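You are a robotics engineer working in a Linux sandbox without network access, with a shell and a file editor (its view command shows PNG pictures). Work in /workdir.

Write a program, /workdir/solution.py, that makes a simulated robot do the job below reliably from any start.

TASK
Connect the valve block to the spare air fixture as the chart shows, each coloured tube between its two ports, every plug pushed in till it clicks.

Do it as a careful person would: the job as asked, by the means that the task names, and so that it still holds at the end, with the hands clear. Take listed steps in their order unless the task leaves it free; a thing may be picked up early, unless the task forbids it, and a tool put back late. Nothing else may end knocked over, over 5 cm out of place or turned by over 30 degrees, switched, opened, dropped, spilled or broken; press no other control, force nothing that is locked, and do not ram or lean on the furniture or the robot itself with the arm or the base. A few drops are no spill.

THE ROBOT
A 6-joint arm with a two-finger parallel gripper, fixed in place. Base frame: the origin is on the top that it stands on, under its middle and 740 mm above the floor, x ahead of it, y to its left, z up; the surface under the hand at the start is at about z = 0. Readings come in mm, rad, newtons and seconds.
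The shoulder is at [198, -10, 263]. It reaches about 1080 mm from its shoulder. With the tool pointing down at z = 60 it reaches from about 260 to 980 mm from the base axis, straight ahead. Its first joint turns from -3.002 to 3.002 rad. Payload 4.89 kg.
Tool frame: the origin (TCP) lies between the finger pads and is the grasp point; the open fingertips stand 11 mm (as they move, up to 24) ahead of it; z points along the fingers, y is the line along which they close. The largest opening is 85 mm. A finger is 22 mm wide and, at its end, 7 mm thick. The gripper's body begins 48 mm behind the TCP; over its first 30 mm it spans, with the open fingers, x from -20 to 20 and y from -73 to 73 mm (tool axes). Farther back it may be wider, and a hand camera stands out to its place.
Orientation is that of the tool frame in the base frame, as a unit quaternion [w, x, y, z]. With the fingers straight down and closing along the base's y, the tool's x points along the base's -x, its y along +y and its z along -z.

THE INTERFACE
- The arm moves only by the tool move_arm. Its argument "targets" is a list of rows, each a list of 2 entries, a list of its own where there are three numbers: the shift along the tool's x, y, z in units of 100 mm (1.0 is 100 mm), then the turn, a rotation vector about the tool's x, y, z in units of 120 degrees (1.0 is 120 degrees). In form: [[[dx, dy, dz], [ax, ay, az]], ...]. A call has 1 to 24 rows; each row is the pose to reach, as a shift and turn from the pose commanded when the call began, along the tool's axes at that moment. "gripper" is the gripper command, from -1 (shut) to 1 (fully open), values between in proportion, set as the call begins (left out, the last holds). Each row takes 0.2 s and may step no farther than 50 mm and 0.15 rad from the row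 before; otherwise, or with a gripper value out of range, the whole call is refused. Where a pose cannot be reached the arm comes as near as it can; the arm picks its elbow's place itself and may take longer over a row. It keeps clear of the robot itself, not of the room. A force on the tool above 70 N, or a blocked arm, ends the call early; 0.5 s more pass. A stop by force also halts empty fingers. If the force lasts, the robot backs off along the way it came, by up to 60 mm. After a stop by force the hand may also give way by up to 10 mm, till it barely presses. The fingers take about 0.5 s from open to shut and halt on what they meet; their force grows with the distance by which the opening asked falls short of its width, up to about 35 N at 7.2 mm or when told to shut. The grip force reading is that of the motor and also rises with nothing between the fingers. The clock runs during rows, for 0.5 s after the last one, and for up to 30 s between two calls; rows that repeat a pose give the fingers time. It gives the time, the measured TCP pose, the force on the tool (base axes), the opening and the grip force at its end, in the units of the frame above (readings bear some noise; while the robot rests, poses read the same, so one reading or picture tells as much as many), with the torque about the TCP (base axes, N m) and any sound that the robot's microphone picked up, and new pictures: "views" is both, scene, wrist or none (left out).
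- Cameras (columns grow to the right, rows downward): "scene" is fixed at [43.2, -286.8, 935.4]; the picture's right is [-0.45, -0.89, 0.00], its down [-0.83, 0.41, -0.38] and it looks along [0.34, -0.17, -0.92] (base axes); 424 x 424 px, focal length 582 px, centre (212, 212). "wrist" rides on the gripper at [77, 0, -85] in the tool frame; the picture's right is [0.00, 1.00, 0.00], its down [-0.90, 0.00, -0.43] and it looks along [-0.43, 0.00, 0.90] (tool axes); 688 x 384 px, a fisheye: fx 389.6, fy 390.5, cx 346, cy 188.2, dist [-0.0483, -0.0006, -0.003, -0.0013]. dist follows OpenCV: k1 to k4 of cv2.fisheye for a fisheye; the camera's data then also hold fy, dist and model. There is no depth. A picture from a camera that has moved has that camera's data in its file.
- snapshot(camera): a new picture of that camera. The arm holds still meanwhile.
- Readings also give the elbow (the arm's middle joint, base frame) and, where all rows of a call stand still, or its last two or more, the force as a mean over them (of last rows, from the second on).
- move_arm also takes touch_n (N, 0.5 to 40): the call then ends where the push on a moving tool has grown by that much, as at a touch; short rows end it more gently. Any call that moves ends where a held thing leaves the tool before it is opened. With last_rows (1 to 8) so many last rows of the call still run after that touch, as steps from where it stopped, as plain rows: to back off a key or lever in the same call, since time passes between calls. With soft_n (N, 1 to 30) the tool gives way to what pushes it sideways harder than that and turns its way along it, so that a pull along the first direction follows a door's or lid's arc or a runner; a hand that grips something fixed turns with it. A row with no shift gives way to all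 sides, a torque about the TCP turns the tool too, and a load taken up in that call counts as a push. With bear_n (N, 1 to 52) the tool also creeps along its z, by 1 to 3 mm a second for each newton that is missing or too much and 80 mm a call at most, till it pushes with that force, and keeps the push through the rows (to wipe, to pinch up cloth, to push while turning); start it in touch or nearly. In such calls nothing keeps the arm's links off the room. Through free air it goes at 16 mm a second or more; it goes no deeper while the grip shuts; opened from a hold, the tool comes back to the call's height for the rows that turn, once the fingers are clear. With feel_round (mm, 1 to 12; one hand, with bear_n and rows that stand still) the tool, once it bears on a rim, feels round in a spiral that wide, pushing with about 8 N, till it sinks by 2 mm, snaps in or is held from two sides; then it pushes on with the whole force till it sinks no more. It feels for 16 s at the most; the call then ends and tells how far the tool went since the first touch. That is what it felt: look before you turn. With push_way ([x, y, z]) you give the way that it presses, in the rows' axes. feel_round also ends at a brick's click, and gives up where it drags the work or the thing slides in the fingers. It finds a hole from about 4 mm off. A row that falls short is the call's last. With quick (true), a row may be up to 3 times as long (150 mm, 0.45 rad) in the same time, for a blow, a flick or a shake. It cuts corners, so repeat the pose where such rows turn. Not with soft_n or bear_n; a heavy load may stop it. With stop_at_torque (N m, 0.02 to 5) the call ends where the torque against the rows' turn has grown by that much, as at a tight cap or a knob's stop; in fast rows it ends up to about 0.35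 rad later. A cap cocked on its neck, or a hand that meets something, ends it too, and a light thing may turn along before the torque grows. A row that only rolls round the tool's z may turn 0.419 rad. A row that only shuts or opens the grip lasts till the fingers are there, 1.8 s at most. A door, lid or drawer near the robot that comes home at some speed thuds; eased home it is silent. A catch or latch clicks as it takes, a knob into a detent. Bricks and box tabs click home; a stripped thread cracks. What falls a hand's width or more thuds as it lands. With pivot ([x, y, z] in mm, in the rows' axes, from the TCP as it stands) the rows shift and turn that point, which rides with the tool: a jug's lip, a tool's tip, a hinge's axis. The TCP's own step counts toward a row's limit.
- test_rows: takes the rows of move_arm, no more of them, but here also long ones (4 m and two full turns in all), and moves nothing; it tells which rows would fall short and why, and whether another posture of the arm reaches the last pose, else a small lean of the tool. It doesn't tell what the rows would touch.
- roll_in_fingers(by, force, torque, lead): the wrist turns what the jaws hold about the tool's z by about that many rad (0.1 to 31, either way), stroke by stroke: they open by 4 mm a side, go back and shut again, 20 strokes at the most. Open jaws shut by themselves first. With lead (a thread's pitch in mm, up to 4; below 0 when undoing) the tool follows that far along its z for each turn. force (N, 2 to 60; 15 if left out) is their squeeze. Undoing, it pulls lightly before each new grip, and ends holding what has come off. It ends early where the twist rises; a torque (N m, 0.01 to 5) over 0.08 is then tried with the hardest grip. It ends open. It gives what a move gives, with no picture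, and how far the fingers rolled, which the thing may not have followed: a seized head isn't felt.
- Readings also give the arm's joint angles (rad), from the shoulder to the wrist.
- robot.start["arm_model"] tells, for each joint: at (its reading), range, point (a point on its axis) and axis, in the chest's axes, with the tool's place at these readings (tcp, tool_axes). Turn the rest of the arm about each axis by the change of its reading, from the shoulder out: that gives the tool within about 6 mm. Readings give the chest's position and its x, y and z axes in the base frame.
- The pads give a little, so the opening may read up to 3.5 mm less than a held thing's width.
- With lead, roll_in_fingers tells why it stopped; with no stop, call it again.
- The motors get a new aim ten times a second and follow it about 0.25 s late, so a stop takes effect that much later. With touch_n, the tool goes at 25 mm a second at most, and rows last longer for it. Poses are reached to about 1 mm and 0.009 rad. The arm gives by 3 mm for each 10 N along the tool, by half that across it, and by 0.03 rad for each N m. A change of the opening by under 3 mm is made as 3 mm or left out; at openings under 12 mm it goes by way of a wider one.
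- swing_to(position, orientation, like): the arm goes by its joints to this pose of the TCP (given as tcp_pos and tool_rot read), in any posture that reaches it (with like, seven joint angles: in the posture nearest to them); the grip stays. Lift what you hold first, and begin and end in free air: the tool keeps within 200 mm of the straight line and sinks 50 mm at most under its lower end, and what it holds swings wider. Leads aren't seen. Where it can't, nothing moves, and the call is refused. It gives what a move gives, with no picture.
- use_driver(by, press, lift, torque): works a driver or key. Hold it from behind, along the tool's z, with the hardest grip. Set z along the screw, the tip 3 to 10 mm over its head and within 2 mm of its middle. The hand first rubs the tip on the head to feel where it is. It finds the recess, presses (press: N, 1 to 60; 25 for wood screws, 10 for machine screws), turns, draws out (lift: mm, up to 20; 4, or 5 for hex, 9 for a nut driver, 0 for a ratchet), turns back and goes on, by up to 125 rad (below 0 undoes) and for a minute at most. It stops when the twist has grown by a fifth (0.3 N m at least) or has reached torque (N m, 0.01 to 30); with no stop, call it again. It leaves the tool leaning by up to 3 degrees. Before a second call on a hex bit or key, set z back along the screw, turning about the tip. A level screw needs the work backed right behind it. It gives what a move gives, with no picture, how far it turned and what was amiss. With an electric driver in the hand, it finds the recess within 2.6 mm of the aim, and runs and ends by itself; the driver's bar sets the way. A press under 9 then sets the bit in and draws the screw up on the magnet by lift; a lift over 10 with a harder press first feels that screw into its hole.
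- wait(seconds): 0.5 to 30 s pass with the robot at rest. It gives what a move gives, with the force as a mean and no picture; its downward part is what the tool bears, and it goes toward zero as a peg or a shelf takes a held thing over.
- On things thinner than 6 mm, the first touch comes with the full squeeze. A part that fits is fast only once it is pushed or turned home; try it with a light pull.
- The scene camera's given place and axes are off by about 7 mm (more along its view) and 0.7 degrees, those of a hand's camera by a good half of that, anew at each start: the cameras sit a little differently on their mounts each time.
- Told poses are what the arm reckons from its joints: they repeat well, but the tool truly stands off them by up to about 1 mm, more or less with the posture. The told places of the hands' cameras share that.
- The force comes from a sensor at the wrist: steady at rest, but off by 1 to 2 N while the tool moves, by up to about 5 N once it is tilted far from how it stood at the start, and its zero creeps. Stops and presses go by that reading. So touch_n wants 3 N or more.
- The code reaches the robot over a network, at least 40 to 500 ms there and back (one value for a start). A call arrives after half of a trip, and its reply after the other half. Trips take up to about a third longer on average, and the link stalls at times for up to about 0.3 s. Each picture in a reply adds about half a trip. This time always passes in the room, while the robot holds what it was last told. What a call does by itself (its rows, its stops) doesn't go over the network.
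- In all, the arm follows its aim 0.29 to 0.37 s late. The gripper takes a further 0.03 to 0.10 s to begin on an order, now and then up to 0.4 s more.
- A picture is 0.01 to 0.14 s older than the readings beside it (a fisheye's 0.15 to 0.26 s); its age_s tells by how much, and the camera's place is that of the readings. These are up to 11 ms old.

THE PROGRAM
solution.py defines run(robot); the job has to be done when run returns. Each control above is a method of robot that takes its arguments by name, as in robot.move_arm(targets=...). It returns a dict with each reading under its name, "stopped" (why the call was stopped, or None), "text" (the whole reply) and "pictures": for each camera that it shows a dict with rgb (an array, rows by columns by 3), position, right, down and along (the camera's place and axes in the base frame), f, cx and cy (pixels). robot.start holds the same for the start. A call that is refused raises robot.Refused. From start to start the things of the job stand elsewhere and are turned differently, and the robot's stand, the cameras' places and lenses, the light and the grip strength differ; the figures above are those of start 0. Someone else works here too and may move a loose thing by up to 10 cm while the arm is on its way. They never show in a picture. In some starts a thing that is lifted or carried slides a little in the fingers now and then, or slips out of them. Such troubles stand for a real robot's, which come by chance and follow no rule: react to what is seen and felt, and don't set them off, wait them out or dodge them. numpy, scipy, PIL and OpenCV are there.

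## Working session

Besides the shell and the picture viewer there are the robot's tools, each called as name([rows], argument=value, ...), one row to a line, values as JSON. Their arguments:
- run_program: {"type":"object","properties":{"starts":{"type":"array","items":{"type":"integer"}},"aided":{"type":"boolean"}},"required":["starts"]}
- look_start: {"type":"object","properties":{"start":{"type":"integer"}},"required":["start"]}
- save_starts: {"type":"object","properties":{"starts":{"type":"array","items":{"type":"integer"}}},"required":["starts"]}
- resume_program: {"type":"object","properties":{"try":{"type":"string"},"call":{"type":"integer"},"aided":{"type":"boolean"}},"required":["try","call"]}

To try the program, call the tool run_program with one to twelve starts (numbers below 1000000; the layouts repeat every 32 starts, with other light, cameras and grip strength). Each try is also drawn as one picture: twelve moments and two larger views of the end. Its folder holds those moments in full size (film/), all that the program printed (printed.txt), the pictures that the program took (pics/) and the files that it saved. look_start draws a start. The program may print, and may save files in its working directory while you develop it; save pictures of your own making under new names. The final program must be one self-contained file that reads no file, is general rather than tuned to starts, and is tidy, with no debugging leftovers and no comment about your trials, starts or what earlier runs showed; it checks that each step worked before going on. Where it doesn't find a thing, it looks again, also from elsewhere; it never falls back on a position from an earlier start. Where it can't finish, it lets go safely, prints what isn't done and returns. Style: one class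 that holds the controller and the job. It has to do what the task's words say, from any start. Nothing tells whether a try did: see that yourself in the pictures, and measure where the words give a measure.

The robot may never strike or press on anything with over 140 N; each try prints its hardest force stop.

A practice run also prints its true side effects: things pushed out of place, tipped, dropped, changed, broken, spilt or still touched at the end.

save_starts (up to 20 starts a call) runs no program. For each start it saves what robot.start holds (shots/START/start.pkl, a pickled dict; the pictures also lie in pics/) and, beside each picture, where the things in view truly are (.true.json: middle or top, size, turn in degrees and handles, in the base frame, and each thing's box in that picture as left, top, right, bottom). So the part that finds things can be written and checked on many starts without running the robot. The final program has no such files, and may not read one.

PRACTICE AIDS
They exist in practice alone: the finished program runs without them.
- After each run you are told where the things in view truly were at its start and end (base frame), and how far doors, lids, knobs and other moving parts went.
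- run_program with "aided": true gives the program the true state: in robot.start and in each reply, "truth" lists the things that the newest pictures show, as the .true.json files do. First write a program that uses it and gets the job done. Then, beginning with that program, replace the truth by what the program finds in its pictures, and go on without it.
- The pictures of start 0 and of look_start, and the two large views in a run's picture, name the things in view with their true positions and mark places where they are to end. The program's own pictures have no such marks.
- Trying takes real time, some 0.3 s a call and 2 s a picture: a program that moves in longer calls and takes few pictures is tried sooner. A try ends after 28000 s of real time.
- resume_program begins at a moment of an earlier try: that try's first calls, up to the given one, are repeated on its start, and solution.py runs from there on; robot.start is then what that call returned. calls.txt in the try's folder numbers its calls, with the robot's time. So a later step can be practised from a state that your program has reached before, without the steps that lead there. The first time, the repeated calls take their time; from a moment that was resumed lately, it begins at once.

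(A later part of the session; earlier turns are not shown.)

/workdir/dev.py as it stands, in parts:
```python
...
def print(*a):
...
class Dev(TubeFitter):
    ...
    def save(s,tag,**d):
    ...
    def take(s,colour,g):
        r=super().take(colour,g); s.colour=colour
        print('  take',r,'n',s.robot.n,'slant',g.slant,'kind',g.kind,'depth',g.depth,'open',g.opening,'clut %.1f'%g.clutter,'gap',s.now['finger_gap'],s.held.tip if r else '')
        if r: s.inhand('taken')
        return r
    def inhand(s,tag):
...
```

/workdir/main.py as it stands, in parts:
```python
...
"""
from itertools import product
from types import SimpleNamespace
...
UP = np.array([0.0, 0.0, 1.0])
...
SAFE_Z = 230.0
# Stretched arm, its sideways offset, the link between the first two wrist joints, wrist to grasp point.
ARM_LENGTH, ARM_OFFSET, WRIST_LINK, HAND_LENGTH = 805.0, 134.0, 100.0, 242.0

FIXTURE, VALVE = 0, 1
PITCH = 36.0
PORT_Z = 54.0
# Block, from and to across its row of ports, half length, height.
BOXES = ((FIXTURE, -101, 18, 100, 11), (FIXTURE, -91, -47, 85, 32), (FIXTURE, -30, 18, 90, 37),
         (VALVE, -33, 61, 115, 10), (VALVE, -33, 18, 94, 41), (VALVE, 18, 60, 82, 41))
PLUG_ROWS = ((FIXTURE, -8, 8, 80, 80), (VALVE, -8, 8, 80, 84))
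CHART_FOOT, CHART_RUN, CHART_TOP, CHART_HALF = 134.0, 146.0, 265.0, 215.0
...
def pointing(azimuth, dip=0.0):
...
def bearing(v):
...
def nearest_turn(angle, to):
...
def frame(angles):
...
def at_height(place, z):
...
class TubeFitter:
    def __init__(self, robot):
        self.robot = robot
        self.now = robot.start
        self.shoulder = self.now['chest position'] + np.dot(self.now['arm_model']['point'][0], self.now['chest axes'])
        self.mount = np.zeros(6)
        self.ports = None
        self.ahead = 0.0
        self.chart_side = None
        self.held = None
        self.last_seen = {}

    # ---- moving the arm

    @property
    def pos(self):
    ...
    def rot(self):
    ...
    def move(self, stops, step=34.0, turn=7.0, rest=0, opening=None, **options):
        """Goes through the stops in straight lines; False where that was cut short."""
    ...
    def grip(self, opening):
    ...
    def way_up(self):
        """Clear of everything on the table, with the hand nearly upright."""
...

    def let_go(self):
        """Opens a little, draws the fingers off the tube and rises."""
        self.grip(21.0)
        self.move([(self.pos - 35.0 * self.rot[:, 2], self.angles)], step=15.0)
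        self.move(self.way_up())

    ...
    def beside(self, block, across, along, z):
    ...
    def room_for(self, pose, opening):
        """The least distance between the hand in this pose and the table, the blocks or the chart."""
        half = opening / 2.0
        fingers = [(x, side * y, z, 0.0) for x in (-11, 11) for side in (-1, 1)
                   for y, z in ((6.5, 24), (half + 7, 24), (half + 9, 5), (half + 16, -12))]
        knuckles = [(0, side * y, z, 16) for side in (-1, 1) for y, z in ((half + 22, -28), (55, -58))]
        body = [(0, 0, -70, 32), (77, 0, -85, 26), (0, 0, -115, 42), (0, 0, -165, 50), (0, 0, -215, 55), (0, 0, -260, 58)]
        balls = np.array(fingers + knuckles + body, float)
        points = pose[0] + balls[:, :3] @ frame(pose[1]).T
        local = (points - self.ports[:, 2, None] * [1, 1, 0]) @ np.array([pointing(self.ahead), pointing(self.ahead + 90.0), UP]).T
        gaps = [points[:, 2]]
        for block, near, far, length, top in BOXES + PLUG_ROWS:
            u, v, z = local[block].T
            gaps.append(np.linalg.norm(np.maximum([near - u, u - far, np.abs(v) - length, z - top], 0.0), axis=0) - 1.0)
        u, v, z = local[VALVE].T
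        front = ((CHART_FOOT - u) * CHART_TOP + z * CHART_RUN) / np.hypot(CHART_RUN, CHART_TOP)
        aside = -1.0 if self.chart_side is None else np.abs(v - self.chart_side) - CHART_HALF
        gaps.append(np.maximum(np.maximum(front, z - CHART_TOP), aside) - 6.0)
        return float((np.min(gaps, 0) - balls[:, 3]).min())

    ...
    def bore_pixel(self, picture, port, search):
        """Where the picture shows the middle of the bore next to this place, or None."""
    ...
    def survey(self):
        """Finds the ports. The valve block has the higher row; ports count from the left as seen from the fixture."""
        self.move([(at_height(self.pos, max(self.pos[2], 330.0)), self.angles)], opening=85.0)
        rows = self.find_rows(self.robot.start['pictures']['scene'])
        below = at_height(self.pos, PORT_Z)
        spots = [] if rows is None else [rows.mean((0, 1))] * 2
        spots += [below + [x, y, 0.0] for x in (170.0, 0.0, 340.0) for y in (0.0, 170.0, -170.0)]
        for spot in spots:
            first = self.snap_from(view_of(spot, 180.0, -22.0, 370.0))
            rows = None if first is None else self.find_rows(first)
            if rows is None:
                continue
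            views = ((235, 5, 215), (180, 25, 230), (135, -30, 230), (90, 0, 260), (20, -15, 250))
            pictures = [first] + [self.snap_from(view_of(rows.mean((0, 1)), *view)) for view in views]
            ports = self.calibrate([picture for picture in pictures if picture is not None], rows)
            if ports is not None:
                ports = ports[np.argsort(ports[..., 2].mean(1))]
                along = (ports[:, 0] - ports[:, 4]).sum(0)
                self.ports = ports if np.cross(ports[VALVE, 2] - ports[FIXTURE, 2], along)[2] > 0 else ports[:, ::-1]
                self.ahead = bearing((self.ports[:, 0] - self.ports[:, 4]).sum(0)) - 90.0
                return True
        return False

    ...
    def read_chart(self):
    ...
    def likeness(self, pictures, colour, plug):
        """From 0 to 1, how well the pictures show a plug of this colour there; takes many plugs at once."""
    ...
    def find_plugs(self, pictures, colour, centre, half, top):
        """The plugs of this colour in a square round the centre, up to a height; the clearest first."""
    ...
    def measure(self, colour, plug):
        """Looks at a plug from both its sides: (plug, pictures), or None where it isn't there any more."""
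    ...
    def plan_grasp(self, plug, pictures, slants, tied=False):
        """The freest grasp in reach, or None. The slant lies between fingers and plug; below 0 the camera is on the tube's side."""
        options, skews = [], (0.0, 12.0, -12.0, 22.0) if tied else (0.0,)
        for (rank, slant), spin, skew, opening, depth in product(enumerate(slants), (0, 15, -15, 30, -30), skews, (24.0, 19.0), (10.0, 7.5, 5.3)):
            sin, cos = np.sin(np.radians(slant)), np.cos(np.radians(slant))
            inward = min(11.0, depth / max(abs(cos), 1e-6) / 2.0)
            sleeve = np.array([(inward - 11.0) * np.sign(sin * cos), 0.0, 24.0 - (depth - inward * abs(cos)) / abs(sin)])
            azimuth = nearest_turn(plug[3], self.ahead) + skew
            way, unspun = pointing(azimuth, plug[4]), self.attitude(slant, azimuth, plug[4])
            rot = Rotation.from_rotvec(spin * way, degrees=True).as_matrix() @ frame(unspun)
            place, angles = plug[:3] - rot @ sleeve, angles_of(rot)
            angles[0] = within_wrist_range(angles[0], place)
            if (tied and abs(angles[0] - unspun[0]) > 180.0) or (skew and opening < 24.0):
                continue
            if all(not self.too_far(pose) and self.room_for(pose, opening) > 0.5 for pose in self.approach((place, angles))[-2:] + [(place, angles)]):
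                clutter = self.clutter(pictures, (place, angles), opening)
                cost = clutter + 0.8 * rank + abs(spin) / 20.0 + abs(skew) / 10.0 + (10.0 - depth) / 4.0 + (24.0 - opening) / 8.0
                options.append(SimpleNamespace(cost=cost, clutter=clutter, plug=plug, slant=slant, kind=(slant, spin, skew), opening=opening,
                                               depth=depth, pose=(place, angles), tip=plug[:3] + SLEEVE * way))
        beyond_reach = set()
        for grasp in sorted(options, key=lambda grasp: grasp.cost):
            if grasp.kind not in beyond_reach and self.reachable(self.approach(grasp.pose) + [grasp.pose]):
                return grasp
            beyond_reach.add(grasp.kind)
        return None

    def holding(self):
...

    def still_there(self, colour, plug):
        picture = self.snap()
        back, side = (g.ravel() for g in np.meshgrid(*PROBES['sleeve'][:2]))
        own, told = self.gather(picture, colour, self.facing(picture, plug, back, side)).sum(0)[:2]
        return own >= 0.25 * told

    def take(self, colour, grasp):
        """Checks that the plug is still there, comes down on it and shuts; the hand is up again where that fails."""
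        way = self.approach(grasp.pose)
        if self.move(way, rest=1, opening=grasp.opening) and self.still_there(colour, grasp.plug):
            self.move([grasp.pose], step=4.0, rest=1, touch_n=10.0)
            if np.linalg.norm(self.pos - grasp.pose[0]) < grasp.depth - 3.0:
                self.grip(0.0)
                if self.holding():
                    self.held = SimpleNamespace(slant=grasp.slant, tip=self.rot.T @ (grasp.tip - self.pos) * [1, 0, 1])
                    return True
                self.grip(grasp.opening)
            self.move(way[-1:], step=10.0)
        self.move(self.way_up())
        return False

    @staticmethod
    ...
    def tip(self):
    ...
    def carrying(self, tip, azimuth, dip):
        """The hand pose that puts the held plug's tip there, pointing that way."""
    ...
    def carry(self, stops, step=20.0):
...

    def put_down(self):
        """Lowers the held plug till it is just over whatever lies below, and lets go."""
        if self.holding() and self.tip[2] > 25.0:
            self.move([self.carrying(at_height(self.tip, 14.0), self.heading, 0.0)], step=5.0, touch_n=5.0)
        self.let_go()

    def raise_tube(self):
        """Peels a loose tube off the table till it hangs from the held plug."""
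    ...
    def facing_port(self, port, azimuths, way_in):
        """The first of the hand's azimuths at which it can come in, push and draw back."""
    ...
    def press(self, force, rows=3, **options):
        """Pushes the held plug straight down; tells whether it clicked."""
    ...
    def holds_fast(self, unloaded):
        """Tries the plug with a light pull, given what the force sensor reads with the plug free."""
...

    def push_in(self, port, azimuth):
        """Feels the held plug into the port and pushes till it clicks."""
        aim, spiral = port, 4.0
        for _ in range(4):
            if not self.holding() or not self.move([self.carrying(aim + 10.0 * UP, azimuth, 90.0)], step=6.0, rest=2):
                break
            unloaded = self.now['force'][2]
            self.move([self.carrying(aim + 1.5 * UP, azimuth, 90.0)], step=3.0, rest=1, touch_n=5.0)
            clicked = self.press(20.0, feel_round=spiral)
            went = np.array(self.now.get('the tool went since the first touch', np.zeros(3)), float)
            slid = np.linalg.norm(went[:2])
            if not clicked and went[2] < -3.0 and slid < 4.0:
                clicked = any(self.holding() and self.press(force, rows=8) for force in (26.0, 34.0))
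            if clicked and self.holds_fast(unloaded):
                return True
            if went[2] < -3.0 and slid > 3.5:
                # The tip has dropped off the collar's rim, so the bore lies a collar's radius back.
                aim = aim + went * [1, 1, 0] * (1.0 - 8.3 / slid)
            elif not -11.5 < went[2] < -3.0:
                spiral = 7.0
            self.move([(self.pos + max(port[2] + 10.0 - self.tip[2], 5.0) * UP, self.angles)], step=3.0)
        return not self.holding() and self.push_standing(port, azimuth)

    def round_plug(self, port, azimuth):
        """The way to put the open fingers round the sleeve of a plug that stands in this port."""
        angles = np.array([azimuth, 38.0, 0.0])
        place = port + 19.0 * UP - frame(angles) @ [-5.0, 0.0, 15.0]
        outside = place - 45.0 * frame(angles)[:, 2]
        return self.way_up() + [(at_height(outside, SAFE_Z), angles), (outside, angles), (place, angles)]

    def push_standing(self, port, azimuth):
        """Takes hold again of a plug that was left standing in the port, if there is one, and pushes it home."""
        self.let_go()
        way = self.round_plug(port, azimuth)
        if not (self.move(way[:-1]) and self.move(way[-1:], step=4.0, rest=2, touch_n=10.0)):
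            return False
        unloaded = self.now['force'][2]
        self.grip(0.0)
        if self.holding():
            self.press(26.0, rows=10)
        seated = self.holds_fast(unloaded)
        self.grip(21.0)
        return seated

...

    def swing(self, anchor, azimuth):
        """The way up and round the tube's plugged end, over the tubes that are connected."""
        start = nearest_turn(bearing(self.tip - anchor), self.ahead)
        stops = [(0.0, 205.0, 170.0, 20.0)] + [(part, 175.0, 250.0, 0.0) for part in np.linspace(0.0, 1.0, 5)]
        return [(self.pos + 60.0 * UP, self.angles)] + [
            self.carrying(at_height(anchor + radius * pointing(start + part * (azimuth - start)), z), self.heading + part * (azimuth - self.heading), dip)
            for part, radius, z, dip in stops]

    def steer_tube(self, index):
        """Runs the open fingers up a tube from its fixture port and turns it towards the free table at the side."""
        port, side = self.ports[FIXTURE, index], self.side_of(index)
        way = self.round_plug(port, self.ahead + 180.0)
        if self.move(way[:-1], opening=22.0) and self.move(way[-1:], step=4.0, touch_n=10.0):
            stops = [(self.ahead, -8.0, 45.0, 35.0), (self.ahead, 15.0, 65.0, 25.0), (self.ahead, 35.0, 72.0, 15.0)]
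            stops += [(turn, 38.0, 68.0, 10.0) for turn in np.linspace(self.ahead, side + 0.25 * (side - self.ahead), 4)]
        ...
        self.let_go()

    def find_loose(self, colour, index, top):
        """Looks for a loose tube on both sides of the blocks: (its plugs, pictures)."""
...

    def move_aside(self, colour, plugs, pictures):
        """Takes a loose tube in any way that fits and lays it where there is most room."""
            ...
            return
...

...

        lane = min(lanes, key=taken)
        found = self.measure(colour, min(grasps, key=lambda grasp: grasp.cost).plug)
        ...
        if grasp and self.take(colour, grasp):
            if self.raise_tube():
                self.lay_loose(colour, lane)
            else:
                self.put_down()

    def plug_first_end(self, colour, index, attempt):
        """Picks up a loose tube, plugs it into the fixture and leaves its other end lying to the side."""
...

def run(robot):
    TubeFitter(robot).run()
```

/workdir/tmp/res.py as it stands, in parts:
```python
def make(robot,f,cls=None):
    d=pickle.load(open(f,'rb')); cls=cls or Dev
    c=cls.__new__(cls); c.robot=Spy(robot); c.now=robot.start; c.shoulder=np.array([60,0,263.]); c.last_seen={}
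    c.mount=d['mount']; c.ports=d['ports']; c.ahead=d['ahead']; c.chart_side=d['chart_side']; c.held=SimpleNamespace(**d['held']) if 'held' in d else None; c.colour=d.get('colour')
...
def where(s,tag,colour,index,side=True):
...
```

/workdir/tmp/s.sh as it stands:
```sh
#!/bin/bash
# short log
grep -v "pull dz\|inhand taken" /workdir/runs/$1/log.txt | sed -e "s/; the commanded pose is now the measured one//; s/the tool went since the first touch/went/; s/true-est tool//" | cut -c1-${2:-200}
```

```bash
cd /workdir; python - <<'EOF'
s=open('main.py').read()
def rep(a,b):
    global s
    assert s.count(a)==1,(s.count(a),a)
    s=s.replace(a,b)
def between(a,b,new):
    global s
    i=s.index(a); j=s.index(b,i); s=s[:i]+new+s[j:]
rep("""ARM_LENGTH, ARM_OFFSET, WRIST_LINK, HAND_LENGTH = 805.0, 134.0, 100.0, 242.0
""","""ARM_LENGTH, ARM_OFFSET, WRIST_LINK, HAND_LENGTH = 805.0, 134.0, 100.0, 242.0
# Far corner of the robot's own stand, and the bearing beyond which the arm comes near the mast on it.
STAND, MAST_BEARING = np.array([155.0, 215.0, 102.0]), -80.0
""")
rep("""PORT_Z = 54.0
""","""PORT_Z = 54.0
SEATED_DEPTH = 13.0
# For each fixture port, from straight ahead: where the free end of its tube is laid, and how the hand is turned to plug it.
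SIDES, HAND_TURNS = (52.0, 56.0, 66.0, -52.0, -42.0), (15.0, 20.0, 50.0, -18.0, -15.0)
""")
rep("""        self.last_seen = {}
""","""        self.last_seen = {}
        self.taken_from = {}
        self.missed = []
        self.seated = set()
""")
rep("the table, the blocks or the chart.","the table, the stand, the blocks or the chart.")
rep("""        gaps = [points[:, 2]]
""","""        gaps = [points[:, 2], np.linalg.norm(np.maximum(np.abs(points) - STAND, 0.0), axis=1) - 22.0]
""")
rep("""        self.move([(at_height(self.pos, max(self.pos[2], 330.0)), self.angles)], opening=85.0)
        rows =""","""        self.leave_mast()
        rows =""")
rep("""    def let_go(self):""","""    def leave_mast(self):
        \"\"\"Turns the arm as a whole away from the mast, since it can't fold beside it, and rises.\"\"\"
        offset = self.pos - self.shoulder
        turns = np.linspace(0.0, max(MAST_BEARING - bearing(offset), 0.0), 4)[1:]
        stops = [(self.shoulder + Rotation.from_euler('z', turn, degrees=True).apply(offset), self.angles + [turn, 0.0, 0.0]) for turn in turns]
        self.move(stops + [(at_height(stops[-1][0], max(self.pos[2], 330.0)), stops[-1][1])], opening=85.0)

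    def let_go(self):""")
rep("""(10.0 - depth) / 4.0 + (24.0 - opening) / 8.0
""","""(10.0 - depth) / 4.0 + (24.0 - opening) / 8.0
                cost += sum(2.0 + 2.0 * (kind == (slant, spin, skew)) for kind in missed)
""")
rep("""(0.0, 12.0, -12.0, 22.0) if tied else (0.0,)
""","""(0.0, 12.0, -12.0, 22.0) if tied else (0.0,)
        missed = [grasp.kind for grasp in self.missed if np.linalg.norm(grasp.plug[:3] - plug[:3]) < 15.0]
""")
rep("""            self.move(way[-1:], step=10.0)
        self.move(self.way_up())
""","""            self.move(way[-1:], step=10.0)
        self.missed.append(grasp)
        self.move(self.way_up())
""")
between("    def push_in(self","    def swing(self",'''    def push_in(self, port, azimuth):
        """Feels the held plug into the port and pushes till it clicks; gives up where the plug has slid in the fingers."""
        aim, spiral = port, 4.0
        for _ in range(4):
            if not self.holding() or not self.move([self.carrying(aim + 10.0 * UP, azimuth, 90.0)], step=5.0, rest=2, touch_n=6.0):
                return False
            unloaded = self.now['force'][2]
            self.move([self.carrying(aim + 1.5 * UP, azimuth, 90.0)], step=3.0, rest=1, touch_n=5.0)
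            if self.tip[2] > port[2] + 6.0:
                return False
            clicked = self.press(20.0, feel_round=spiral)
            went = np.array(self.now.get('the tool went since the first touch', np.zeros(3)), float)
            slid, sank, depth = np.linalg.norm(went[:2]), -went[2], port[2] - self.tip[2]
            if not clicked and sank > 3.0 and slid < 4.0 and depth < SEATED_DEPTH + 1.5:
                clicked = any(self.holding() and self.press(force, rows=8) for force in (26.0, 34.0))
            if clicked and self.holds_fast(unloaded):
                return True
            if depth - sank > 11.0:
                return False
            if sank > 3.0 and slid > 3.5:
                # The tip has dropped off the collar's rim, so the bore lies a collar's radius back.
                aim = aim + went * [1, 1, 0] * (1.0 - 8.3 / slid)
            elif not 3.0 < sank < 11.5:
                spiral = 7.0
            self.move([(self.pos + max(port[2] + 10.0 - self.tip[2], 5.0) * UP, self.angles)], step=3.0)
        return False

    def unplug(self, block, index):
        """Takes a seated plug by its sleeve, draws it out and lifts it till its tube hangs."""
        port, angles = self.ports[block, index], np.array([self.ahead + 180.0 * (block == FIXTURE), 38.0, 0.0])
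        place = port + 19.0 * UP - frame(angles) @ [-5.0, 0.0, 15.0]
        outside = place - 45.0 * frame(angles)[:, 2]
        self.seated.discard((block, index))
        if (self.move(self.way_up() + [(at_height(outside, SAFE_Z), angles), (outside, angles)], opening=22.0)
                and self.move([(place, angles)], step=4.0, rest=2, touch_n=10.0)):
            self.grip(0.0)
            self.held = SimpleNamespace(slant=angles[1], tip=self.rot.T @ (port - SEATED_DEPTH * UP - self.pos) * [1, 0, 1])
            if self.carry([(place + 25.0 * UP, angles)], step=3.0) and self.carry([self.carrying(at_height(port, 380.0), angles[0], 75.0)]):
                return True
        self.let_go()
        return False

    def lay_loose(self, colour, end, azimuth):
        """Lays the hanging tube straight along the table, the held plug last, with its tip at the given end."""
        if self.holding() and self.carry([(at_height(self.pos, 400.0), self.angles * [1.0, 0.2, 0.0])]):
            back = -pointing(azimuth)
            stops = [(280.0, 330.0, 0.8 * (90.0 - abs(self.held.slant))), (140.0, 150.0, 0.0), (0.0, 35.0, 0.0)]
            self.carry([self.carrying(at_height(end + run * back, z), azimuth, dip) for run, z, dip in stops])
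            self.last_seen[colour] = at_height(end + 160.0 * back, 0.0)
        self.put_down()

    def lay_tied(self, anchor, azimuth):
        """Draws the held end of a half-connected tube out to the side and sets it down there."""
        if self.holding():
            stops = ((235.0, 170.0, 0.0), (262.0, 80.0, 5.0), (248.0, 45.0, 15.0))
            self.carry(self.swing(anchor, azimuth)
                       + [self.carrying(at_height(anchor + radius * pointing(azimuth), z), azimuth, dip) for radius, z, dip in stops])
        self.put_down()

''')
between("    def steer_tube(self","    def find_loose(self","")
between("        lane = min(lanes, key=taken)","def run(robot):",'''        end = self.beside(FIXTURE, -150.0, min(lanes, key=taken), 0.0)
        found = self.measure(colour, min(grasps, key=lambda grasp: grasp.cost).plug)
        grasp = found and self.plan_grasp(*found, slants)
        if grasp and self.take(colour, grasp):
            self.raise_tube()
            self.lay_loose(colour, end, self.ahead + np.copysign(180.0, grasp.slant))

    def pick_up(self, colour, index, thorough):
        """Takes a loose tube by one of its plugs and lifts it till it hangs."""
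        plugs, pictures = self.find_loose(colour, index, 62.0 if thorough else 14.0)
        grasps = [grasp for grasp in (self.plan_grasp(plug, pictures, (45.0, 52.0)) for plug in plugs) if grasp]
        for rough in sorted(grasps, key=lambda rough: rough.cost):
            found = self.measure(colour, rough.plug)
            if not found:
                return False
            grasp = self.plan_grasp(*found, (45.0, 52.0))
            if grasp and grasp.clutter < 4.0:
                break
        else:
            self.move_aside(colour, plugs, pictures)
            return False
        if not self.take(colour, grasp):
            return False
        self.taken_from[colour] = (grasp.tip, self.heading)
        if not self.raise_tube():
            self.put_down()
            return False
        # The hanging tube turns the plug a little in the fingers.
        self.held.tip += 1.5 * pointing(0.0, self.held.slant)
        return True

    def plug_first_end(self, colour, index, side):
        """Plugs the hanging tube into the fixture, coming in from the side so that its other end is left lying there."""
        port, out = self.ports[FIXTURE, index], pointing(side)

        def way_in(azimuth):
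            return [self.carrying(tip, azimuth, dip) for tip, dip in (
                (at_height(port + 150.0 * out, 360.0), 70.0), (port + 150.0 * out + 90.0 * UP, 90.0),
                (port + 110.0 * out + 40.0 * UP, 90.0), (port + 25.0 * UP, 90.0))]

        turns = HAND_TURNS[index] + np.array([0.0, 8.0, -8.0, 16.0, -16.0, 24.0, -24.0, 32.0])
        azimuth = self.facing_port(port, self.ahead + 180.0 + turns, way_in)
        if azimuth is not None and self.carry(way_in(azimuth)) and self.push_in(port, azimuth):
            self.seated.add((FIXTURE, index))
            self.let_go()
        else:
            self.lay_loose(colour, *self.taken_from[colour])

    def find_tied(self, colour, index, side):
        """Looks round the fixture port for the free end of the tube in it: (plug, pictures) or None."""
        anchor = self.ports[FIXTURE, index]
        for azimuth in (side, self.ahead):
            spot = at_height(anchor + 200.0 * pointing(0.8 * azimuth + 0.2 * self.ahead), 20.0)
            pictures = self.look(spot, azimuth, 315.0)
            for plug in self.find_plugs(pictures, colour, spot, 150.0, 130.0):
                offset = plug[:3] - anchor
                if 90.0 < np.linalg.norm(offset[:2]) < 280.0 and pointing(*plug[3:]) @ pointing(bearing(offset)) > -0.3:
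                    close = np.linalg.norm(plug[:3] - spot) < 80.0 and abs(nearest_turn(plug[3] - azimuth, 0.0)) < 40.0
                    found = (plug, pictures) if close else self.measure(colour, plug)
                    if found and self.likeness(found[1], colour, found[0]) > 0.4:
                        return found
        return None

    def take_free_end(self, colour, index, side):
        """Takes the free plug of a tube that sits in the fixture; where the hand misses it, it looks once more."""
        for _ in range(2):
            found = self.find_tied(colour, index, side)
            grasp = found and self.plan_grasp(*found, (35.0, 28.0), tied=True)
            if not grasp or grasp.clutter > 12.0:
                break
            if self.take(colour, grasp):
                return True
        return False

    def plug_second_end(self, index, valve_index, side):
        """Arches the held end of a tube that sits in the fixture over into the valve block."""
        anchor, port = self.ports[FIXTURE, index], self.ports[VALVE, valve_index]
        line, span = nearest_turn(bearing(port - anchor), self.ahead), np.linalg.norm((port - anchor)[:2])

        def way_in(azimuth):
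            return [self.carrying(at_height(anchor + (span + 55.0) * pointing(line), 170.0), 0.5 * (line + azimuth), 45.0),
                    self.carrying(at_height(anchor + (span + 20.0) * pointing(line), 110.0), azimuth, 80.0),
                    self.carrying(port + 25.0 * UP, azimuth, 90.0)]

        if self.carry(self.swing(anchor, line)):
            turn = np.clip(line - self.ahead, -15.0, 15.0)
            azimuth = self.facing_port(port, [self.ahead + turn, self.ahead, self.ahead - turn], way_in)
            if azimuth is not None and self.carry(way_in(azimuth)) and self.push_in(port, azimuth):
                self.seated.add((VALVE, valve_index))
                self.let_go()
                return
        self.lay_tied(anchor, side - 0.1 * (side - self.ahead))

    # ---- the job

    def connect(self, colour, index, valve_index):
        """Works on one tube till both its plugs are seated. A free end that can't be taken is laid afresh, farther round."""
        first, second, relaid = (FIXTURE, index), (VALVE, valve_index), 0
        for attempt in range(10):
            side = self.ahead + SIDES[index] + np.copysign(11.0, SIDES[index]) * (relaid % 3)
            if first not in self.seated:
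                if self.unplug(*second) if second in self.seated else self.pick_up(colour, index, thorough=attempt > 0):
                    self.plug_first_end(colour, index, side)
            elif second in self.seated:
                return
            elif self.take_free_end(colour, index, side):
                self.plug_second_end(index, valve_index, side)
            elif self.unplug(*first):
                relaid += 1
                self.plug_first_end(colour, index, self.ahead + SIDES[index] + np.copysign(11.0, SIDES[index]) * (relaid % 3))

    def inspect(self):
        """Looks down on the blocks and strikes off each port whose bore shows, since no plug can be in it."""
        pictures = self.look(self.ports.mean((0, 1)), self.ahead + 90.0, 330.0)
        self.seated -= {port for port in self.seated if any(self.bore_pixel(picture, self.ports[port], 2.0) is not None for picture in pictures)}

    def run(self):
        if not self.survey():
            print('Not done: the valve block and the fixture were not found.')
            return
        chart = self.read_chart()
        if chart is None:
            print('Not done: the chart could not be read.')
            return
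        # From the middle outwards, so that no free end has to be laid across a finished tube.
        left = order = sorted(chart, key=lambda colour: (2, 1, 0, 3, 4).index(chart[colour][0]))
        for _ in range(3):
            for colour in left:
                self.connect(colour, *chart[colour])
            self.inspect()
            left = [colour for colour in order if not self.seated.issuperset(enumerate(chart[colour]))]
            if not left:
                break
        self.move(self.way_up(), opening=85.0)
        for colour in left:
            print(f'Not done: the {colour} tube does not join {chart[colour][1] + 1} and {"ABCDE"[chart[colour][0]]}.')


''')
rep("""        if self.holding() and self.tip[2] > 25.0:
            self.move([self.carrying(at_height(self.tip, 14.0), self.heading, 0.0)], step=5.0, touch_n=5.0)
""","""        if self.holding() and self.tip[2] > 20.0:
            self.move([self.carrying(at_height(self.tip, 14.0), self.heading, dip)], step=5.0, touch_n=5.0)
""")
rep("def put_down(self):","def put_down(self, dip=0.0):")
rep("""for radius, z, dip in stops])
        self.put_down()
""","""for radius, z, dip in stops])
        self.put_down(dip=20.0)
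""")
open('main.py','w').write(s)

d=open('dev.py').read()
i=d.index("    def push_standing"); j=d.index("    def still_there")
d=d[:i]+"""    def unplug(s,*a):
        print('  UNPLUG',a); r=super().unplug(*a); print('  unplugged',r); return r
    def inspect(s):
        b=set(s.seated); super().inspect(); print('inspect n',s.robot.n,'t',s.now['time'],'struck',b-s.seated)
    def look(s,*a):
        r=super().look(*a); s.pics=r
        if len(r)<3: print('  LOOK got',len(r),a)
        return r
"""+d[j:]
i=d.index("    def plug_first_end"); j=d.index("    def move_aside")
d=d[:i]+"""    def pick_up(s,c,i,thorough):
        print('== first',c,'n',s.robot.n,'t',s.now['time']); return super().pick_up(c,i,thorough)
    def take_free_end(s,c,*a):
        print('== second',c,'n',s.robot.n,'t',s.now['time']); s.colour=c; return super().take_free_end(c,*a)
"""+d[j:]
d=d.replace("        if r: s.inhand('taken')\n","")
d=d.replace("    T=set()\n","    T=set(); c.save('end',pictures=c.pics)\n")
d=d.replace("r=super().plan","r=super().plan")
d=d.replace("    def still_there(s","""    def plan_grasp(s,plug,*a,**k):
        r=super().plan_grasp(plug,*a,**k)
        if r is None or r.clutter>=4: print('    plan',plug.round(0),r and round(r.clutter,1))
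        return r
    def still_there(s""")
open('dev.py','w').write(d)
EOF
sed -i 's/c.last_seen={}/c.last_seen={}; c.taken_from={}; c.missed=[]; c.seated=set()/' tmp/res.py
cat > tmp/e5.py <<'EOF'

def run(robot):
    c=make(robot,'/workdir/tmp/st7.pkl'); c.seated={(0,2)}; c.taken_from['white']=(np.array([196,-226,6.]),187.)
    c.connect('white',2,4); where(c,'done','white',2,False); c.inspect()
    c.seated.discard((0,2)); c.unplug(0,2); c.let_go(); where(c,'popped','white',2,False)
EOF
python -m pyflakes main.py 2>/dev/null; cat main.py dev.py tmp/res.py tmp/e5.py > solution.py; sed -i '$d' solution.py; tail -3 solution.py
```

```text
def run(robot):
    c=make(robot,'/workdir/tmp/st7.pkl'); c.seated={(0,2)}; c.taken_from['white']=(np.array([196,-226,6.]),187.)
    c.connect('white',2,4); where(c,'done','white',2,False); c.inspect()
```

resume_program(try="020_start7", call=98, aided=true)

```text
start 7: the program ran to its end; ended at 421 s after 72 calls; force stops 0; side effects: none; picture: runs/029_start7/film.png
truly, at the start (base frame, mm): red air tube middle [263.0, -272.0, 6.0]; red plug middle [384.0, -348.0, 7.0], turned -133.0 degrees; red plug middle [129.0, -224.0, 6.0], turned -107.0 degrees; blue air tube middle [236.0, -685.0, 4.0]; blue plug middle [380.0, -689.0, 6.0], turned -94.0 degrees; blue plug middle [92.0, -676.0, 6.0], turned -93.0 degrees; yellow air tube middle [343.0, -306.0, 4.0]; yellow plug middle [486.0, -286.0, 6.0], turned -83.0 degrees; yellow plug middle [201.0, -333.0, 6.0], turned -81.0 degrees; black air tube middle [405.0, -759.0, 4.0]; black plug middle [545.0, -738.0, 6.0], turned -96.0 degrees; black plug middle [279.0, -823.0, 6.0], turned -52.0 degrees; white air tube middle [358.0, -204.0, 4.0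]; white plug middle [501.0, -189.0, 6.0], turned -83.0 degrees; white plug middle [215.0, -222.0, 6.0], turned -83.0 degrees; filter bowl middle [415.0, 25.0, 47.0], turned -90.0 degrees
truly, at the end (base frame, mm): red air tube middle [260.0, -279.0, 6.0]; red plug middle [400.0, -306.0, 6.0], turned -88.0 degrees; red plug middle [128.0, -224.0, 6.0], turned -116.0 degrees; blue air tube middle [236.0, -685.0, 4.0]; blue plug middle [380.0, -689.0, 6.0], turned -94.0 degrees; blue plug middle [92.0, -676.0, 6.0], turned -93.0 degrees; yellow air tube middle [343.0, -306.0, 4.0]; yellow plug middle [485.0, -286.0, 6.0], turned -82.0 degrees; yellow plug middle [201.0, -333.0, 6.0], turned -81.0 degrees; black air tube middle [405.0, -759.0, 4.0]; black plug middle [545.0, -738.0, 6.0], turned -96.0 degrees; black plug middle [279.0, -823.0, 6.0], turned -52.0 degrees; white air tube middle [347.0, -503.0, 121.0]; white plug middle [385.0, -567.0, 63.0], turned 165.0 degrees; white plug middle [280.0, -495.0, 59.0], turned 5.0 degrees
```

```bash
cd /workdir; R=$(ls runs | tail -1); tmp/s.sh $R 190
```

```text
== second white n 0 t 256.4
  find 1 white 150.0 n 7 
  find 2 white 150.0 n 14 
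  UNPLUG (0, 2)
   ! call 19 t 301.1 pos [ 268.1 -494.8  104.9] F [0.2, 0.5, 0.9] gap 13.6 ['heard: pop']
  unplugged True
    inhand over n 24  [ 1.7  0.1 -1.2] tilt 1 est 0
   ! call 27 t 322.8 pos [ 271.5 -505.2   79.2] F [0.1, 0.8, 1.7] gap 13.6 ['went: [-0.8, -0.9, -9.9]', 'heard: snap']
  push True n 28 az 230 tip-port [  0.4   0.9 -12.9] ang [229.9  40.    0. ]
== second white n 31 t 330.2
  find 4 white 150.0 n 39  0.70 [ 330. -297.   15.  141.   27.] err [-1.7  0.9  1.4] dip 3 
  find 5 white 40.0 n 46  0.81 [ 331. -298.   15.  138.   28.] err [-0.3  0.1  1.5] dip 4 
  take True n 51 slant 35.0 kind (35.0, 0, 22.0) depth 5.3 open 24.0 clut 3.5 gap 12.4 [ 8.4 -0.  43.4]
    inhand over n 56  [-0.8  1.1  0.8] tilt 8 est 0
   ! call 59 t 397.9 pos [ 405.4 -572.    80.4] F [-1.6, -0.7, 0.4] gap 12.0 ['went: [1.8, -1.1, -16.9]', 'heard: snap']
  push True n 60 az -15 tip-port [ -2.8   0.9 -13.2] ang [-14.7  42.8   0.7]
WHERE done n 65 [([385.0, -567.0, 63.0], 2, 'az -35 r 127')]
inspect n 72 t 419.8 struck set()
```

```bash
cd /workdir; python - <<'EOF'
s=open('main.py').read()
def rep(a,b):
    global s
    assert s.count(a)==1,(s.count(a),a)
    s=s.replace(a,b)
rep("""        if not self.raise_tube():
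            self.put_down()
            return False
        # The hanging tube turns the plug a little in the fingers.
        self.held.tip += 1.5 * pointing(0.0, self.held.slant)
        return True
""","""        if self.raise_tube():
            return True
        self.put_down()
        return False
""")
rep("""        port, out = self.ports[FIXTURE, index], pointing(side)
""","""        port, out = self.ports[FIXTURE, index], pointing(side)
        # The hanging tube turns the plug a little in the fingers.
        self.held.tip += 1.5 * pointing(0.0, self.held.slant)
""")
rep("""        first, second, relaid = (FIXTURE, index), (VALVE, valve_index), 0
        for attempt in range(10):
            side = self.ahead + SIDES[index] + np.copysign(11.0, SIDES[index]) * (relaid % 3)
""","""        first, second = (FIXTURE, index), (VALVE, valve_index)
        sides = cycle(self.ahead + SIDES[index] + np.sign(SIDES[index]) * np.array([0.0, 11.0, 22.0]))
        side = next(sides)
        for attempt in range(10):
""")
rep("""                relaid += 1
                self.plug_first_end(colour, index, self.ahead + SIDES[index] + np.copysign(11.0, SIDES[index]) * (relaid % 3))
""","""                side = next(sides)
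                self.plug_first_end(colour, index, side)
""")
rep("from itertools import product","from itertools import cycle, product")
open('main.py','w').write(s)
EOF
cp main.py tmp/main_v3.py; cat main.py dev.py > solution.py
```

```text
(no output)
```

run_program(starts=[34,3,4,5,6,40,9,10], aided=true)

```text
start 34: the program ran to its end; ended at 733 s after 342 calls; force stops 0; side effects: none; picture: runs/030_start34/film.png
truly, at the start (base frame, mm): red air tube middle [259.0, -293.0, 4.0]; red plug middle [400.0, -321.0, 6.0], turned -100.0 degrees; red plug middle [117.0, -267.0, 6.0], turned -101.0 degrees; blue air tube middle [231.0, -756.0, 4.0]; blue plug middle [372.0, -788.0, 6.0], turned -104.0 degrees; blue plug middle [92.0, -721.0, 6.0], turned -104.0 degrees; yellow air tube middle [292.0, -386.0, 4.0]; yellow plug middle [434.0, -361.0, 6.0], turned -79.0 degrees; yellow plug middle [151.0, -416.0, 6.0], turned -79.0 degrees; black air tube middle [307.0, -700.0, 4.0]; black plug middle [450.0, -683.0, 6.0], turned -84.0 degrees; black plug middle [163.0, -714.0, 6.0], turned -84.0 degrees; white air tube middle [413.0, -244.0, 4.0]; white plug middle [556.0, -240.0, 6.0], turned -82.0 degrees; white plug middle [271.0, -223.0, 6.0], turned -106.0 degrees
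truly, at the end (base frame, mm): red air tube middle [339.0, -501.0, 133.0]; red plug middle [280.0, -509.0, 59.0], turned 110.0 degrees; red plug middle [385.0, -473.0, 63.0], turned 62.0 degrees; blue air tube middle [339.0, -549.0, 134.0]; blue plug middle [280.0, -581.0, 59.0], turned 73.0 degrees; blue plug middle [385.0, -509.0, 63.0], turned 94.0 degrees; yellow air tube middle [335.0, -508.0, 135.0]; yellow plug middle [385.0, -545.0, 63.0], turned -122.0 degrees; yellow plug middle [280.0, -473.0, 59.0], turned -74.0 degrees; black air tube middle [337.0, -607.0, 135.0]; black plug middle [385.0, -581.0, 63.0], turned -63.0 degrees; black plug middle [280.0, -617.0, 59.0], turned -104.0 degrees; white air tube middle [338.0, -569.0, 132.0]; white plug middle [385.0, -617.0, 63.0], turned -116.0 degrees; white plug middle [280.0, -545.0, 59.0], turned -40.0 degrees; tube chart middle [623.0, -545.0, 133.0], turned -90.0 degrees
VERDICT ok

start 3: the program ran to its end; ended at 757 s after 378 calls; force stops 0; side effects: none; picture: runs/030_start3/film.png
truly, at the start (base frame, mm): red air tube middle [288.0, -272.0, 4.0]; red plug middle [426.0, -314.0, 6.0], turned -106.0 degrees; red plug middle [149.0, -234.0, 6.0], turned -106.0 degrees; blue air tube middle [299.0, -706.0, 4.0]; blue plug middle [442.0, -683.0, 6.0], turned -82.0 degrees; blue plug middle [156.0, -724.0, 6.0], turned -82.0 degrees; yellow air tube middle [302.0, -359.0, 4.0]; yellow plug middle [441.0, -396.0, 6.0], turned -104.0 degrees; yellow plug middle [162.0, -325.0, 6.0], turned -104.0 degrees; black air tube middle [371.0, -766.0, 4.0]; black plug middle [512.0, -795.0, 6.0], turned -103.0 degrees; black plug middle [231.0, -732.0, 6.0], turned -103.0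 degrees; white air tube middle [357.0, -231.0, 4.0]; white plug middle [501.0, -229.0, 6.0], turned -88.0 degrees; white plug middle [213.0, -238.0, 6.0], turned -88.0 degrees; tube chart middle [617.0, -550.0, 133.0], turned -89.0 degrees
truly, at the end (base frame, mm): red air tube middle [339.0, -503.0, 133.0]; red plug middle [280.0, -509.0, 59.0], turned 109.0 degrees; red plug middle [385.0, -473.0, 63.0], turned 76.0 degrees; blue air tube middle [340.0, -553.0, 133.0]; blue plug middle [280.0, -581.0, 59.0], turned -108.0 degrees; yellow air tube middle [336.0, -508.0, 135.0]; yellow plug middle [280.0, -473.0, 59.0], turned -76.0 degrees; black air tube middle [337.0, -604.0, 136.0]; black plug middle [280.0, -617.0, 59.0], turned 72.0 degrees; black plug middle [385.0, -581.0, 63.0], turned 109.0 degrees; white air tube middle [339.0, -564.0, 129.0]; white plug middle [280.0, -545.0, 59.0], turned 171.0 degrees; white plug middle [385.0, -617.0, 63.0], turned 46.0 degrees; tube chart middle [617.0, -550.0, 133.0], turned -89.0 degrees
VERDICT ok

start 4: the program ran to its end; ended at 630 s after 322 calls; force stops 0; side effects: none; picture: runs/030_start4/film.png
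truly, at the start (base frame, mm): red air tube middle [211.0, -305.0, 5.0]; red plug middle [342.0, -357.0, 12.0], turned -122.0 degrees; red plug middle [69.0, -296.0, 6.0], turned -85.0 degrees; blue air tube middle [233.0, -771.0, 7.0]; blue plug middle [353.0, -850.0, 6.0], turned -126.0 degrees; blue plug middle [107.0, -701.0, 6.0], turned -114.0 degrees; yellow air tube middle [341.0, -362.0, 4.0]; yellow plug middle [485.0, -365.0, 6.0], turned -93.0 degrees; yellow plug middle [198.0, -356.0, 6.0], turned -101.0 degrees; black air tube middle [297.0, -792.0, 4.0]; black plug middle [440.0, -788.0, 6.0], turned -93.0 degrees; black plug middle [153.0, -791.0, 6.0], turned -92.0 degrees; white air tube middle [404.0, -303.0, 4.0]; white plug middle [542.0, -262.0, 6.0], turned -79.0 degrees; white plug middle [270.0, -354.0, 6.0], turned -74.0 degrees; filter bowl middle [415.0, -25.0, 47.0], turned -90.0 degrees
truly, at the end (base frame, mm): red air tube middle [338.0, -500.0, 134.0]; red plug middle [280.0, -509.0, 59.0], turned 109.0 degrees; red plug middle [385.0, -473.0, 63.0], turned 75.0 degrees; blue air tube middle [338.0, -551.0, 135.0]; blue plug middle [279.0, -581.0, 60.0], turned 71.0 degrees; yellow air tube middle [335.0, -508.0, 135.0]; yellow plug middle [385.0, -545.0, 63.0], turned -122.0 degrees; yellow plug middle [280.0, -473.0, 59.0], turned -75.0 degrees; black air tube middle [336.0, -601.0, 136.0]; black plug middle [280.0, -617.0, 59.0], turned 73.0 degrees; white air tube middle [338.0, -571.0, 132.0]; white plug middle [280.0, -545.0, 59.0], turned 139.0 degrees; white plug middle [385.0, -617.0, 63.0], turned 44.0 degrees; tube chart middle [623.0, -545.0, 133.0], turned -90.0 degrees
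VERDICT ok

start 5: the program ran to its end; ended at 3808 s after 1812 calls; force stops 0; side effects: none; picture: runs/030_start5/film.png
truly, at the start (base frame, mm): red air tube middle [323.0, -340.0, 4.0]; red plug middle [467.0, -331.0, 6.0], turned -86.0 degrees; red plug middle [180.0, -353.0, 6.0], turned -86.0 degrees; blue air tube middle [268.0, -698.0, 4.0]; blue plug middle [412.0, -710.0, 6.0], turned -96.0 degrees; blue plug middle [125.0, -682.0, 6.0], turned -96.0 degrees; yellow air tube middle [345.0, -385.0, 4.0]; yellow plug middle [489.0, -379.0, 6.0], turned -87.0 degrees; yellow plug middle [201.0, -395.0, 6.0], turned -87.0 degrees; black air tube middle [308.0, -764.0, 4.0]; black plug middle [451.0, -785.0, 6.0], turned -99.0 degrees; black plug middle [166.0, -739.0, 6.0], turned -99.0 degrees; white air tube middle [303.0, -252.0, 4.0]; white plug middle [441.0, -294.0, 6.0], turned -106.0 degrees; white plug middle [164.0, -214.0, 6.0], turned -106.0 degrees
truly, at the end (base frame, mm): red air tube middle [329.0, -529.0, 92.0]; red plug middle [280.0, -509.0, 59.0], turned 97.0 degrees; red plug middle [385.0, -473.0, 63.0], turned 74.0 degrees; blue air tube middle [343.0, -556.0, 132.0]; blue plug middle [280.0, -581.0, 59.0], turned 80.0 degrees; blue plug middle [385.0, -509.0, 63.0], turned 97.0 degrees; yellow air tube middle [300.0, -543.0, 86.0]; yellow plug middle [385.0, -545.0, 63.0], turned -133.0 degrees; yellow plug middle [280.0, -473.0, 59.0], turned -81.0 degrees; black air tube middle [338.0, -605.0, 135.0]; black plug middle [280.0, -617.0, 59.0], turned 74.0 degrees; black plug middle [385.0, -581.0, 63.0], turned 102.0 degrees; white air tube middle [197.0, -898.0, 7.0]; white plug middle [306.0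, -930.0, 6.0], turned -32.0 degrees; white plug middle [157.0, -796.0, 6.0], turned 122.0 degrees; tube chart middle [626.0, -531.0, 133.0], turned -90.0 degrees
Not done: the white tube does not join 5 and C.
VERDICT [('white', 0), ('white', 1)]

start 6: the program ran to its end; ended at 643 s after 332 calls; force stops 0; side effects: none; picture: runs/030_start6/film.png
truly, at the start (base frame, mm): red air tube middle [245.0, -289.0, 4.0]; red plug middle [385.0, -256.0, 6.0], turned -76.0 degrees; red plug middle [106.0, -326.0, 6.0], turned -76.0 degrees; blue air tube middle [249.0, -715.0, 4.0]; blue plug middle [390.0, -688.0, 6.0], turned -80.0 degrees; blue plug middle [106.0, -739.0, 6.0], turned -80.0 degrees; yellow air tube middle [330.0, -313.0, 4.0]; yellow plug middle [474.0, -311.0, 6.0], turned -89.0 degrees; yellow plug middle [186.0, -318.0, 6.0], turned -89.0 degrees; black air tube middle [300.0, -774.0, 4.0]; black plug middle [444.0, -765.0, 6.0], turned -87.0 degrees; black plug middle [156.0, -779.0, 6.0], turned -87.0 degrees; white air tube middle [340.0, -199.0, 4.0]; white plug middle [476.0, -153.0, 6.0], turned -70.0 degrees; white plug middle [205.0, -250.0, 6.0], turned -70.0 degrees; filter bowl middle [415.0, 25.0, 47.0], turned -90.0 degrees
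truly, at the end (base frame, mm): red air tube middle [340.0, -452.0, 134.0]; red plug middle [280.0, -459.0, 60.0], turned 109.0 degrees; red plug middle [385.0, -423.0, 63.0], turned 61.0 degrees; blue air tube middle [338.0, -501.0, 134.0]; blue plug middle [280.0, -531.0, 59.0], turned -97.0 degrees; yellow air tube middle [335.0, -459.0, 135.0]; yellow plug middle [280.0, -423.0, 59.0], turned -74.0 degrees; black air tube middle [337.0, -553.0, 136.0]; black plug middle [280.0, -567.0, 59.0], turned 74.0 degrees; black plug middle [385.0, -531.0, 64.0], turned 97.0 degrees; white air tube middle [339.0, -520.0, 132.0]; white plug middle [280.0, -495.0, 59.0], turned 137.0 degrees; white plug middle [385.0, -567.0, 63.0], turned 43.0 degrees; tube chart middle [621.0, -482.0, 133.0], turned -89.0 degrees
VERDICT ok

start 40: the program ran to its end; ended at 642 s after 320 calls; force stops 0; side effects: none; picture: runs/030_start40/film.png
truly, at the start (base frame, mm): red air tube middle [232.0, -289.0, 4.0]; red plug middle [376.0, -295.0, 6.0], turned -92.0 degrees; red plug middle [88.0, -287.0, 6.0], turned -92.0 degrees; blue air tube middle [263.0, -769.0, 7.0]; blue plug middle [404.0, -800.0, 6.0], turned -100.0 degrees; blue plug middle [124.0, -732.0, 6.0], turned -102.0 degrees; yellow air tube middle [259.0, -337.0, 4.0]; yellow plug middle [402.0, -352.0, 6.0], turned -95.0 degrees; yellow plug middle [115.0, -327.0, 6.0], turned -95.0 degrees; black air tube middle [309.0, -765.0, 4.0]; black plug middle [449.0, -730.0, 6.0], turned -78.0 degrees; black plug middle [168.0, -792.0, 6.0], turned -82.0 degrees; white air tube middle [309.0, -399.0, 4.0]; white plug middle [453.0, -402.0, 6.0], turned -90.0 degrees; white plug middle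 [164.0, -400.0, 6.0], turned -90.0 degrees
truly, at the end (base frame, mm): red air tube middle [340.0, -501.0, 134.0]; red plug middle [280.0, -509.0, 60.0], turned 109.0 degrees; red plug middle [385.0, -473.0, 63.0], turned 61.0 degrees; blue air tube middle [338.0, -551.0, 134.0]; blue plug middle [280.0, -581.0, 59.0], turned 70.0 degrees; blue plug middle [385.0, -509.0, 63.0], turned 106.0 degrees; yellow air tube middle [335.0, -508.0, 135.0]; yellow plug middle [385.0, -545.0, 63.0], turned -137.0 degrees; yellow plug middle [280.0, -473.0, 59.0], turned -75.0 degrees; black air tube middle [337.0, -603.0, 136.0]; black plug middle [280.0, -617.0, 60.0], turned 74.0 degrees; black plug middle [385.0, -581.0, 63.0], turned 98.0 degrees; white air tube middle [338.0, -568.0, 132.0]; white plug middle [385.0, -617.0, 63.0], turned -125.0 degrees; white plug middle [280.0, -545.0, 59.0], turned -41.0 degrees; tube chart middle [621.0, -569.0, 133.0], turned -91.0 degrees
VERDICT ok

start 9: the program ran to its end; ended at 1446 s after 720 calls; force stops 0; side effects: none; picture: runs/030_start9/film.png
truly, at the start (base frame, mm): red air tube middle [273.0, -318.0, 4.0]; red plug middle [414.0, -342.0, 6.0], turned -99.0 degrees; red plug middle [130.0, -297.0, 6.0], turned -99.0 degrees; blue air tube middle [224.0, -698.0, 4.0]; blue plug middle [368.0, -692.0, 6.0], turned -88.0 degrees; blue plug middle [80.0, -700.0, 6.0], turned -88.0 degrees; yellow air tube middle [230.0, -379.0, 4.0]; yellow plug middle [374.0, -378.0, 6.0], turned -89.0 degrees; yellow plug middle [86.0, -383.0, 6.0], turned -89.0 degrees; black air tube middle [411.0, -771.0, 4.0]; black plug middle [550.0, -809.0, 6.0], turned -106.0 degrees; black plug middle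 [273.0, -730.0, 6.0], turned -106.0 degrees; white air tube middle [198.0, -213.0, 4.0]; white plug middle [335.0, -168.0, 6.0], turned -71.0 degrees; white plug middle [63.0, -262.0, 6.0], turned -71.0 degrees; tube chart middle [615.0, -540.0, 133.0], turned -91.0 degrees
truly, at the end (base frame, mm): red air tube middle [337.0, -491.0, 135.0]; red plug middle [385.0, -473.0, 63.0], turned -86.0 degrees; red plug middle [280.0, -509.0, 59.0], turned -69.0 degrees; blue air tube middle [339.0, -554.0, 133.0]; blue plug middle [385.0, -509.0, 63.0], turned -59.0 degrees; blue plug middle [280.0, -581.0, 59.0], turned -108.0 degrees; yellow air tube middle [334.0, -503.0, 135.0]; yellow plug middle [280.0, -473.0, 59.0], turned -75.0 degrees; black air tube middle [337.0, -605.0, 136.0]; black plug middle [385.0, -581.0, 63.0], turned -92.0 degrees; black plug middle [280.0, -617.0, 59.0], turned -105.0 degrees; white air tube middle [340.0, -563.0, 130.0]; white plug middle [385.0, -617.0, 63.0], turned -148.0 degrees; white plug middle [280.0, -545.0, 59.0], turned -40.0 degrees; tube chart middle [615.0, -540.0, 133.0], turned -91.0 degrees
VERDICT [('white', 1)]

start 10: the program ran to its end; ended at 716 s after 374 calls; force stops 0; side effects: none; picture: runs/030_start10/film.png
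truly, at the start (base frame, mm): red air tube middle [297.0, -319.0, 4.0]; red plug middle [440.0, -336.0, 6.0], turned -96.0 degrees; red plug middle [154.0, -307.0, 6.0], turned -96.0 degrees; blue air tube middle [220.0, -691.0, 4.0]; blue plug middle [364.0, -699.0, 6.0], turned -94.0 degrees; blue plug middle [77.0, -680.0, 6.0], turned -94.0 degrees; yellow air tube middle [207.0, -432.0, 4.0]; yellow plug middle [343.0, -386.0, 6.0], turned -70.0 degrees; yellow plug middle [76.0, -491.0, 6.0], turned -64.0 degrees; black air tube middle [318.0, -757.0, 4.0]; black plug middle [459.0, -786.0, 6.0], turned -102.0 degrees; black plug middle [178.0, -725.0, 6.0], turned -102.0 degrees; white air tube middle [201.0, -326.0, 4.0]; white plug middle [344.0, -343.0, 6.0], turned -96.0 degrees; white plug middle [57.0, -313.0, 6.0], turned -96.0 degrees
truly, at the end (base frame, mm): red air tube middle [338.0, -488.0, 136.0]; red plug middle [385.0, -473.0, 63.0], turned -77.0 degrees; red plug middle [280.0, -509.0, 59.0], turned -64.0 degrees; blue air tube middle [336.0, -550.0, 134.0]; blue plug middle [280.0, -581.0, 59.0], turned 73.0 degrees; blue plug middle [385.0, -509.0, 63.0], turned 89.0 degrees; yellow air tube middle [332.0, -507.0, 135.0]; yellow plug middle [280.0, -473.0, 59.0], turned 105.0 degrees; yellow plug middle [385.0, -545.0, 63.0], turned 44.0 degrees; black air tube middle [337.0, -604.0, 136.0]; black plug middle [280.0, -617.0, 59.0], turned 72.0 degrees; black plug middle [385.0, -581.0, 63.0], turned 98.0 degrees; white air tube middle [338.0, -570.0, 132.0]; white plug middle [385.0, -617.0, 63.0], turned -76.0 degrees; white plug middle [280.0, -545.0, 59.0], turned -40.0 degrees; tube chart middle [617.0, -535.0, 133.0], turned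 -89.0 degrees
VERDICT ok
```

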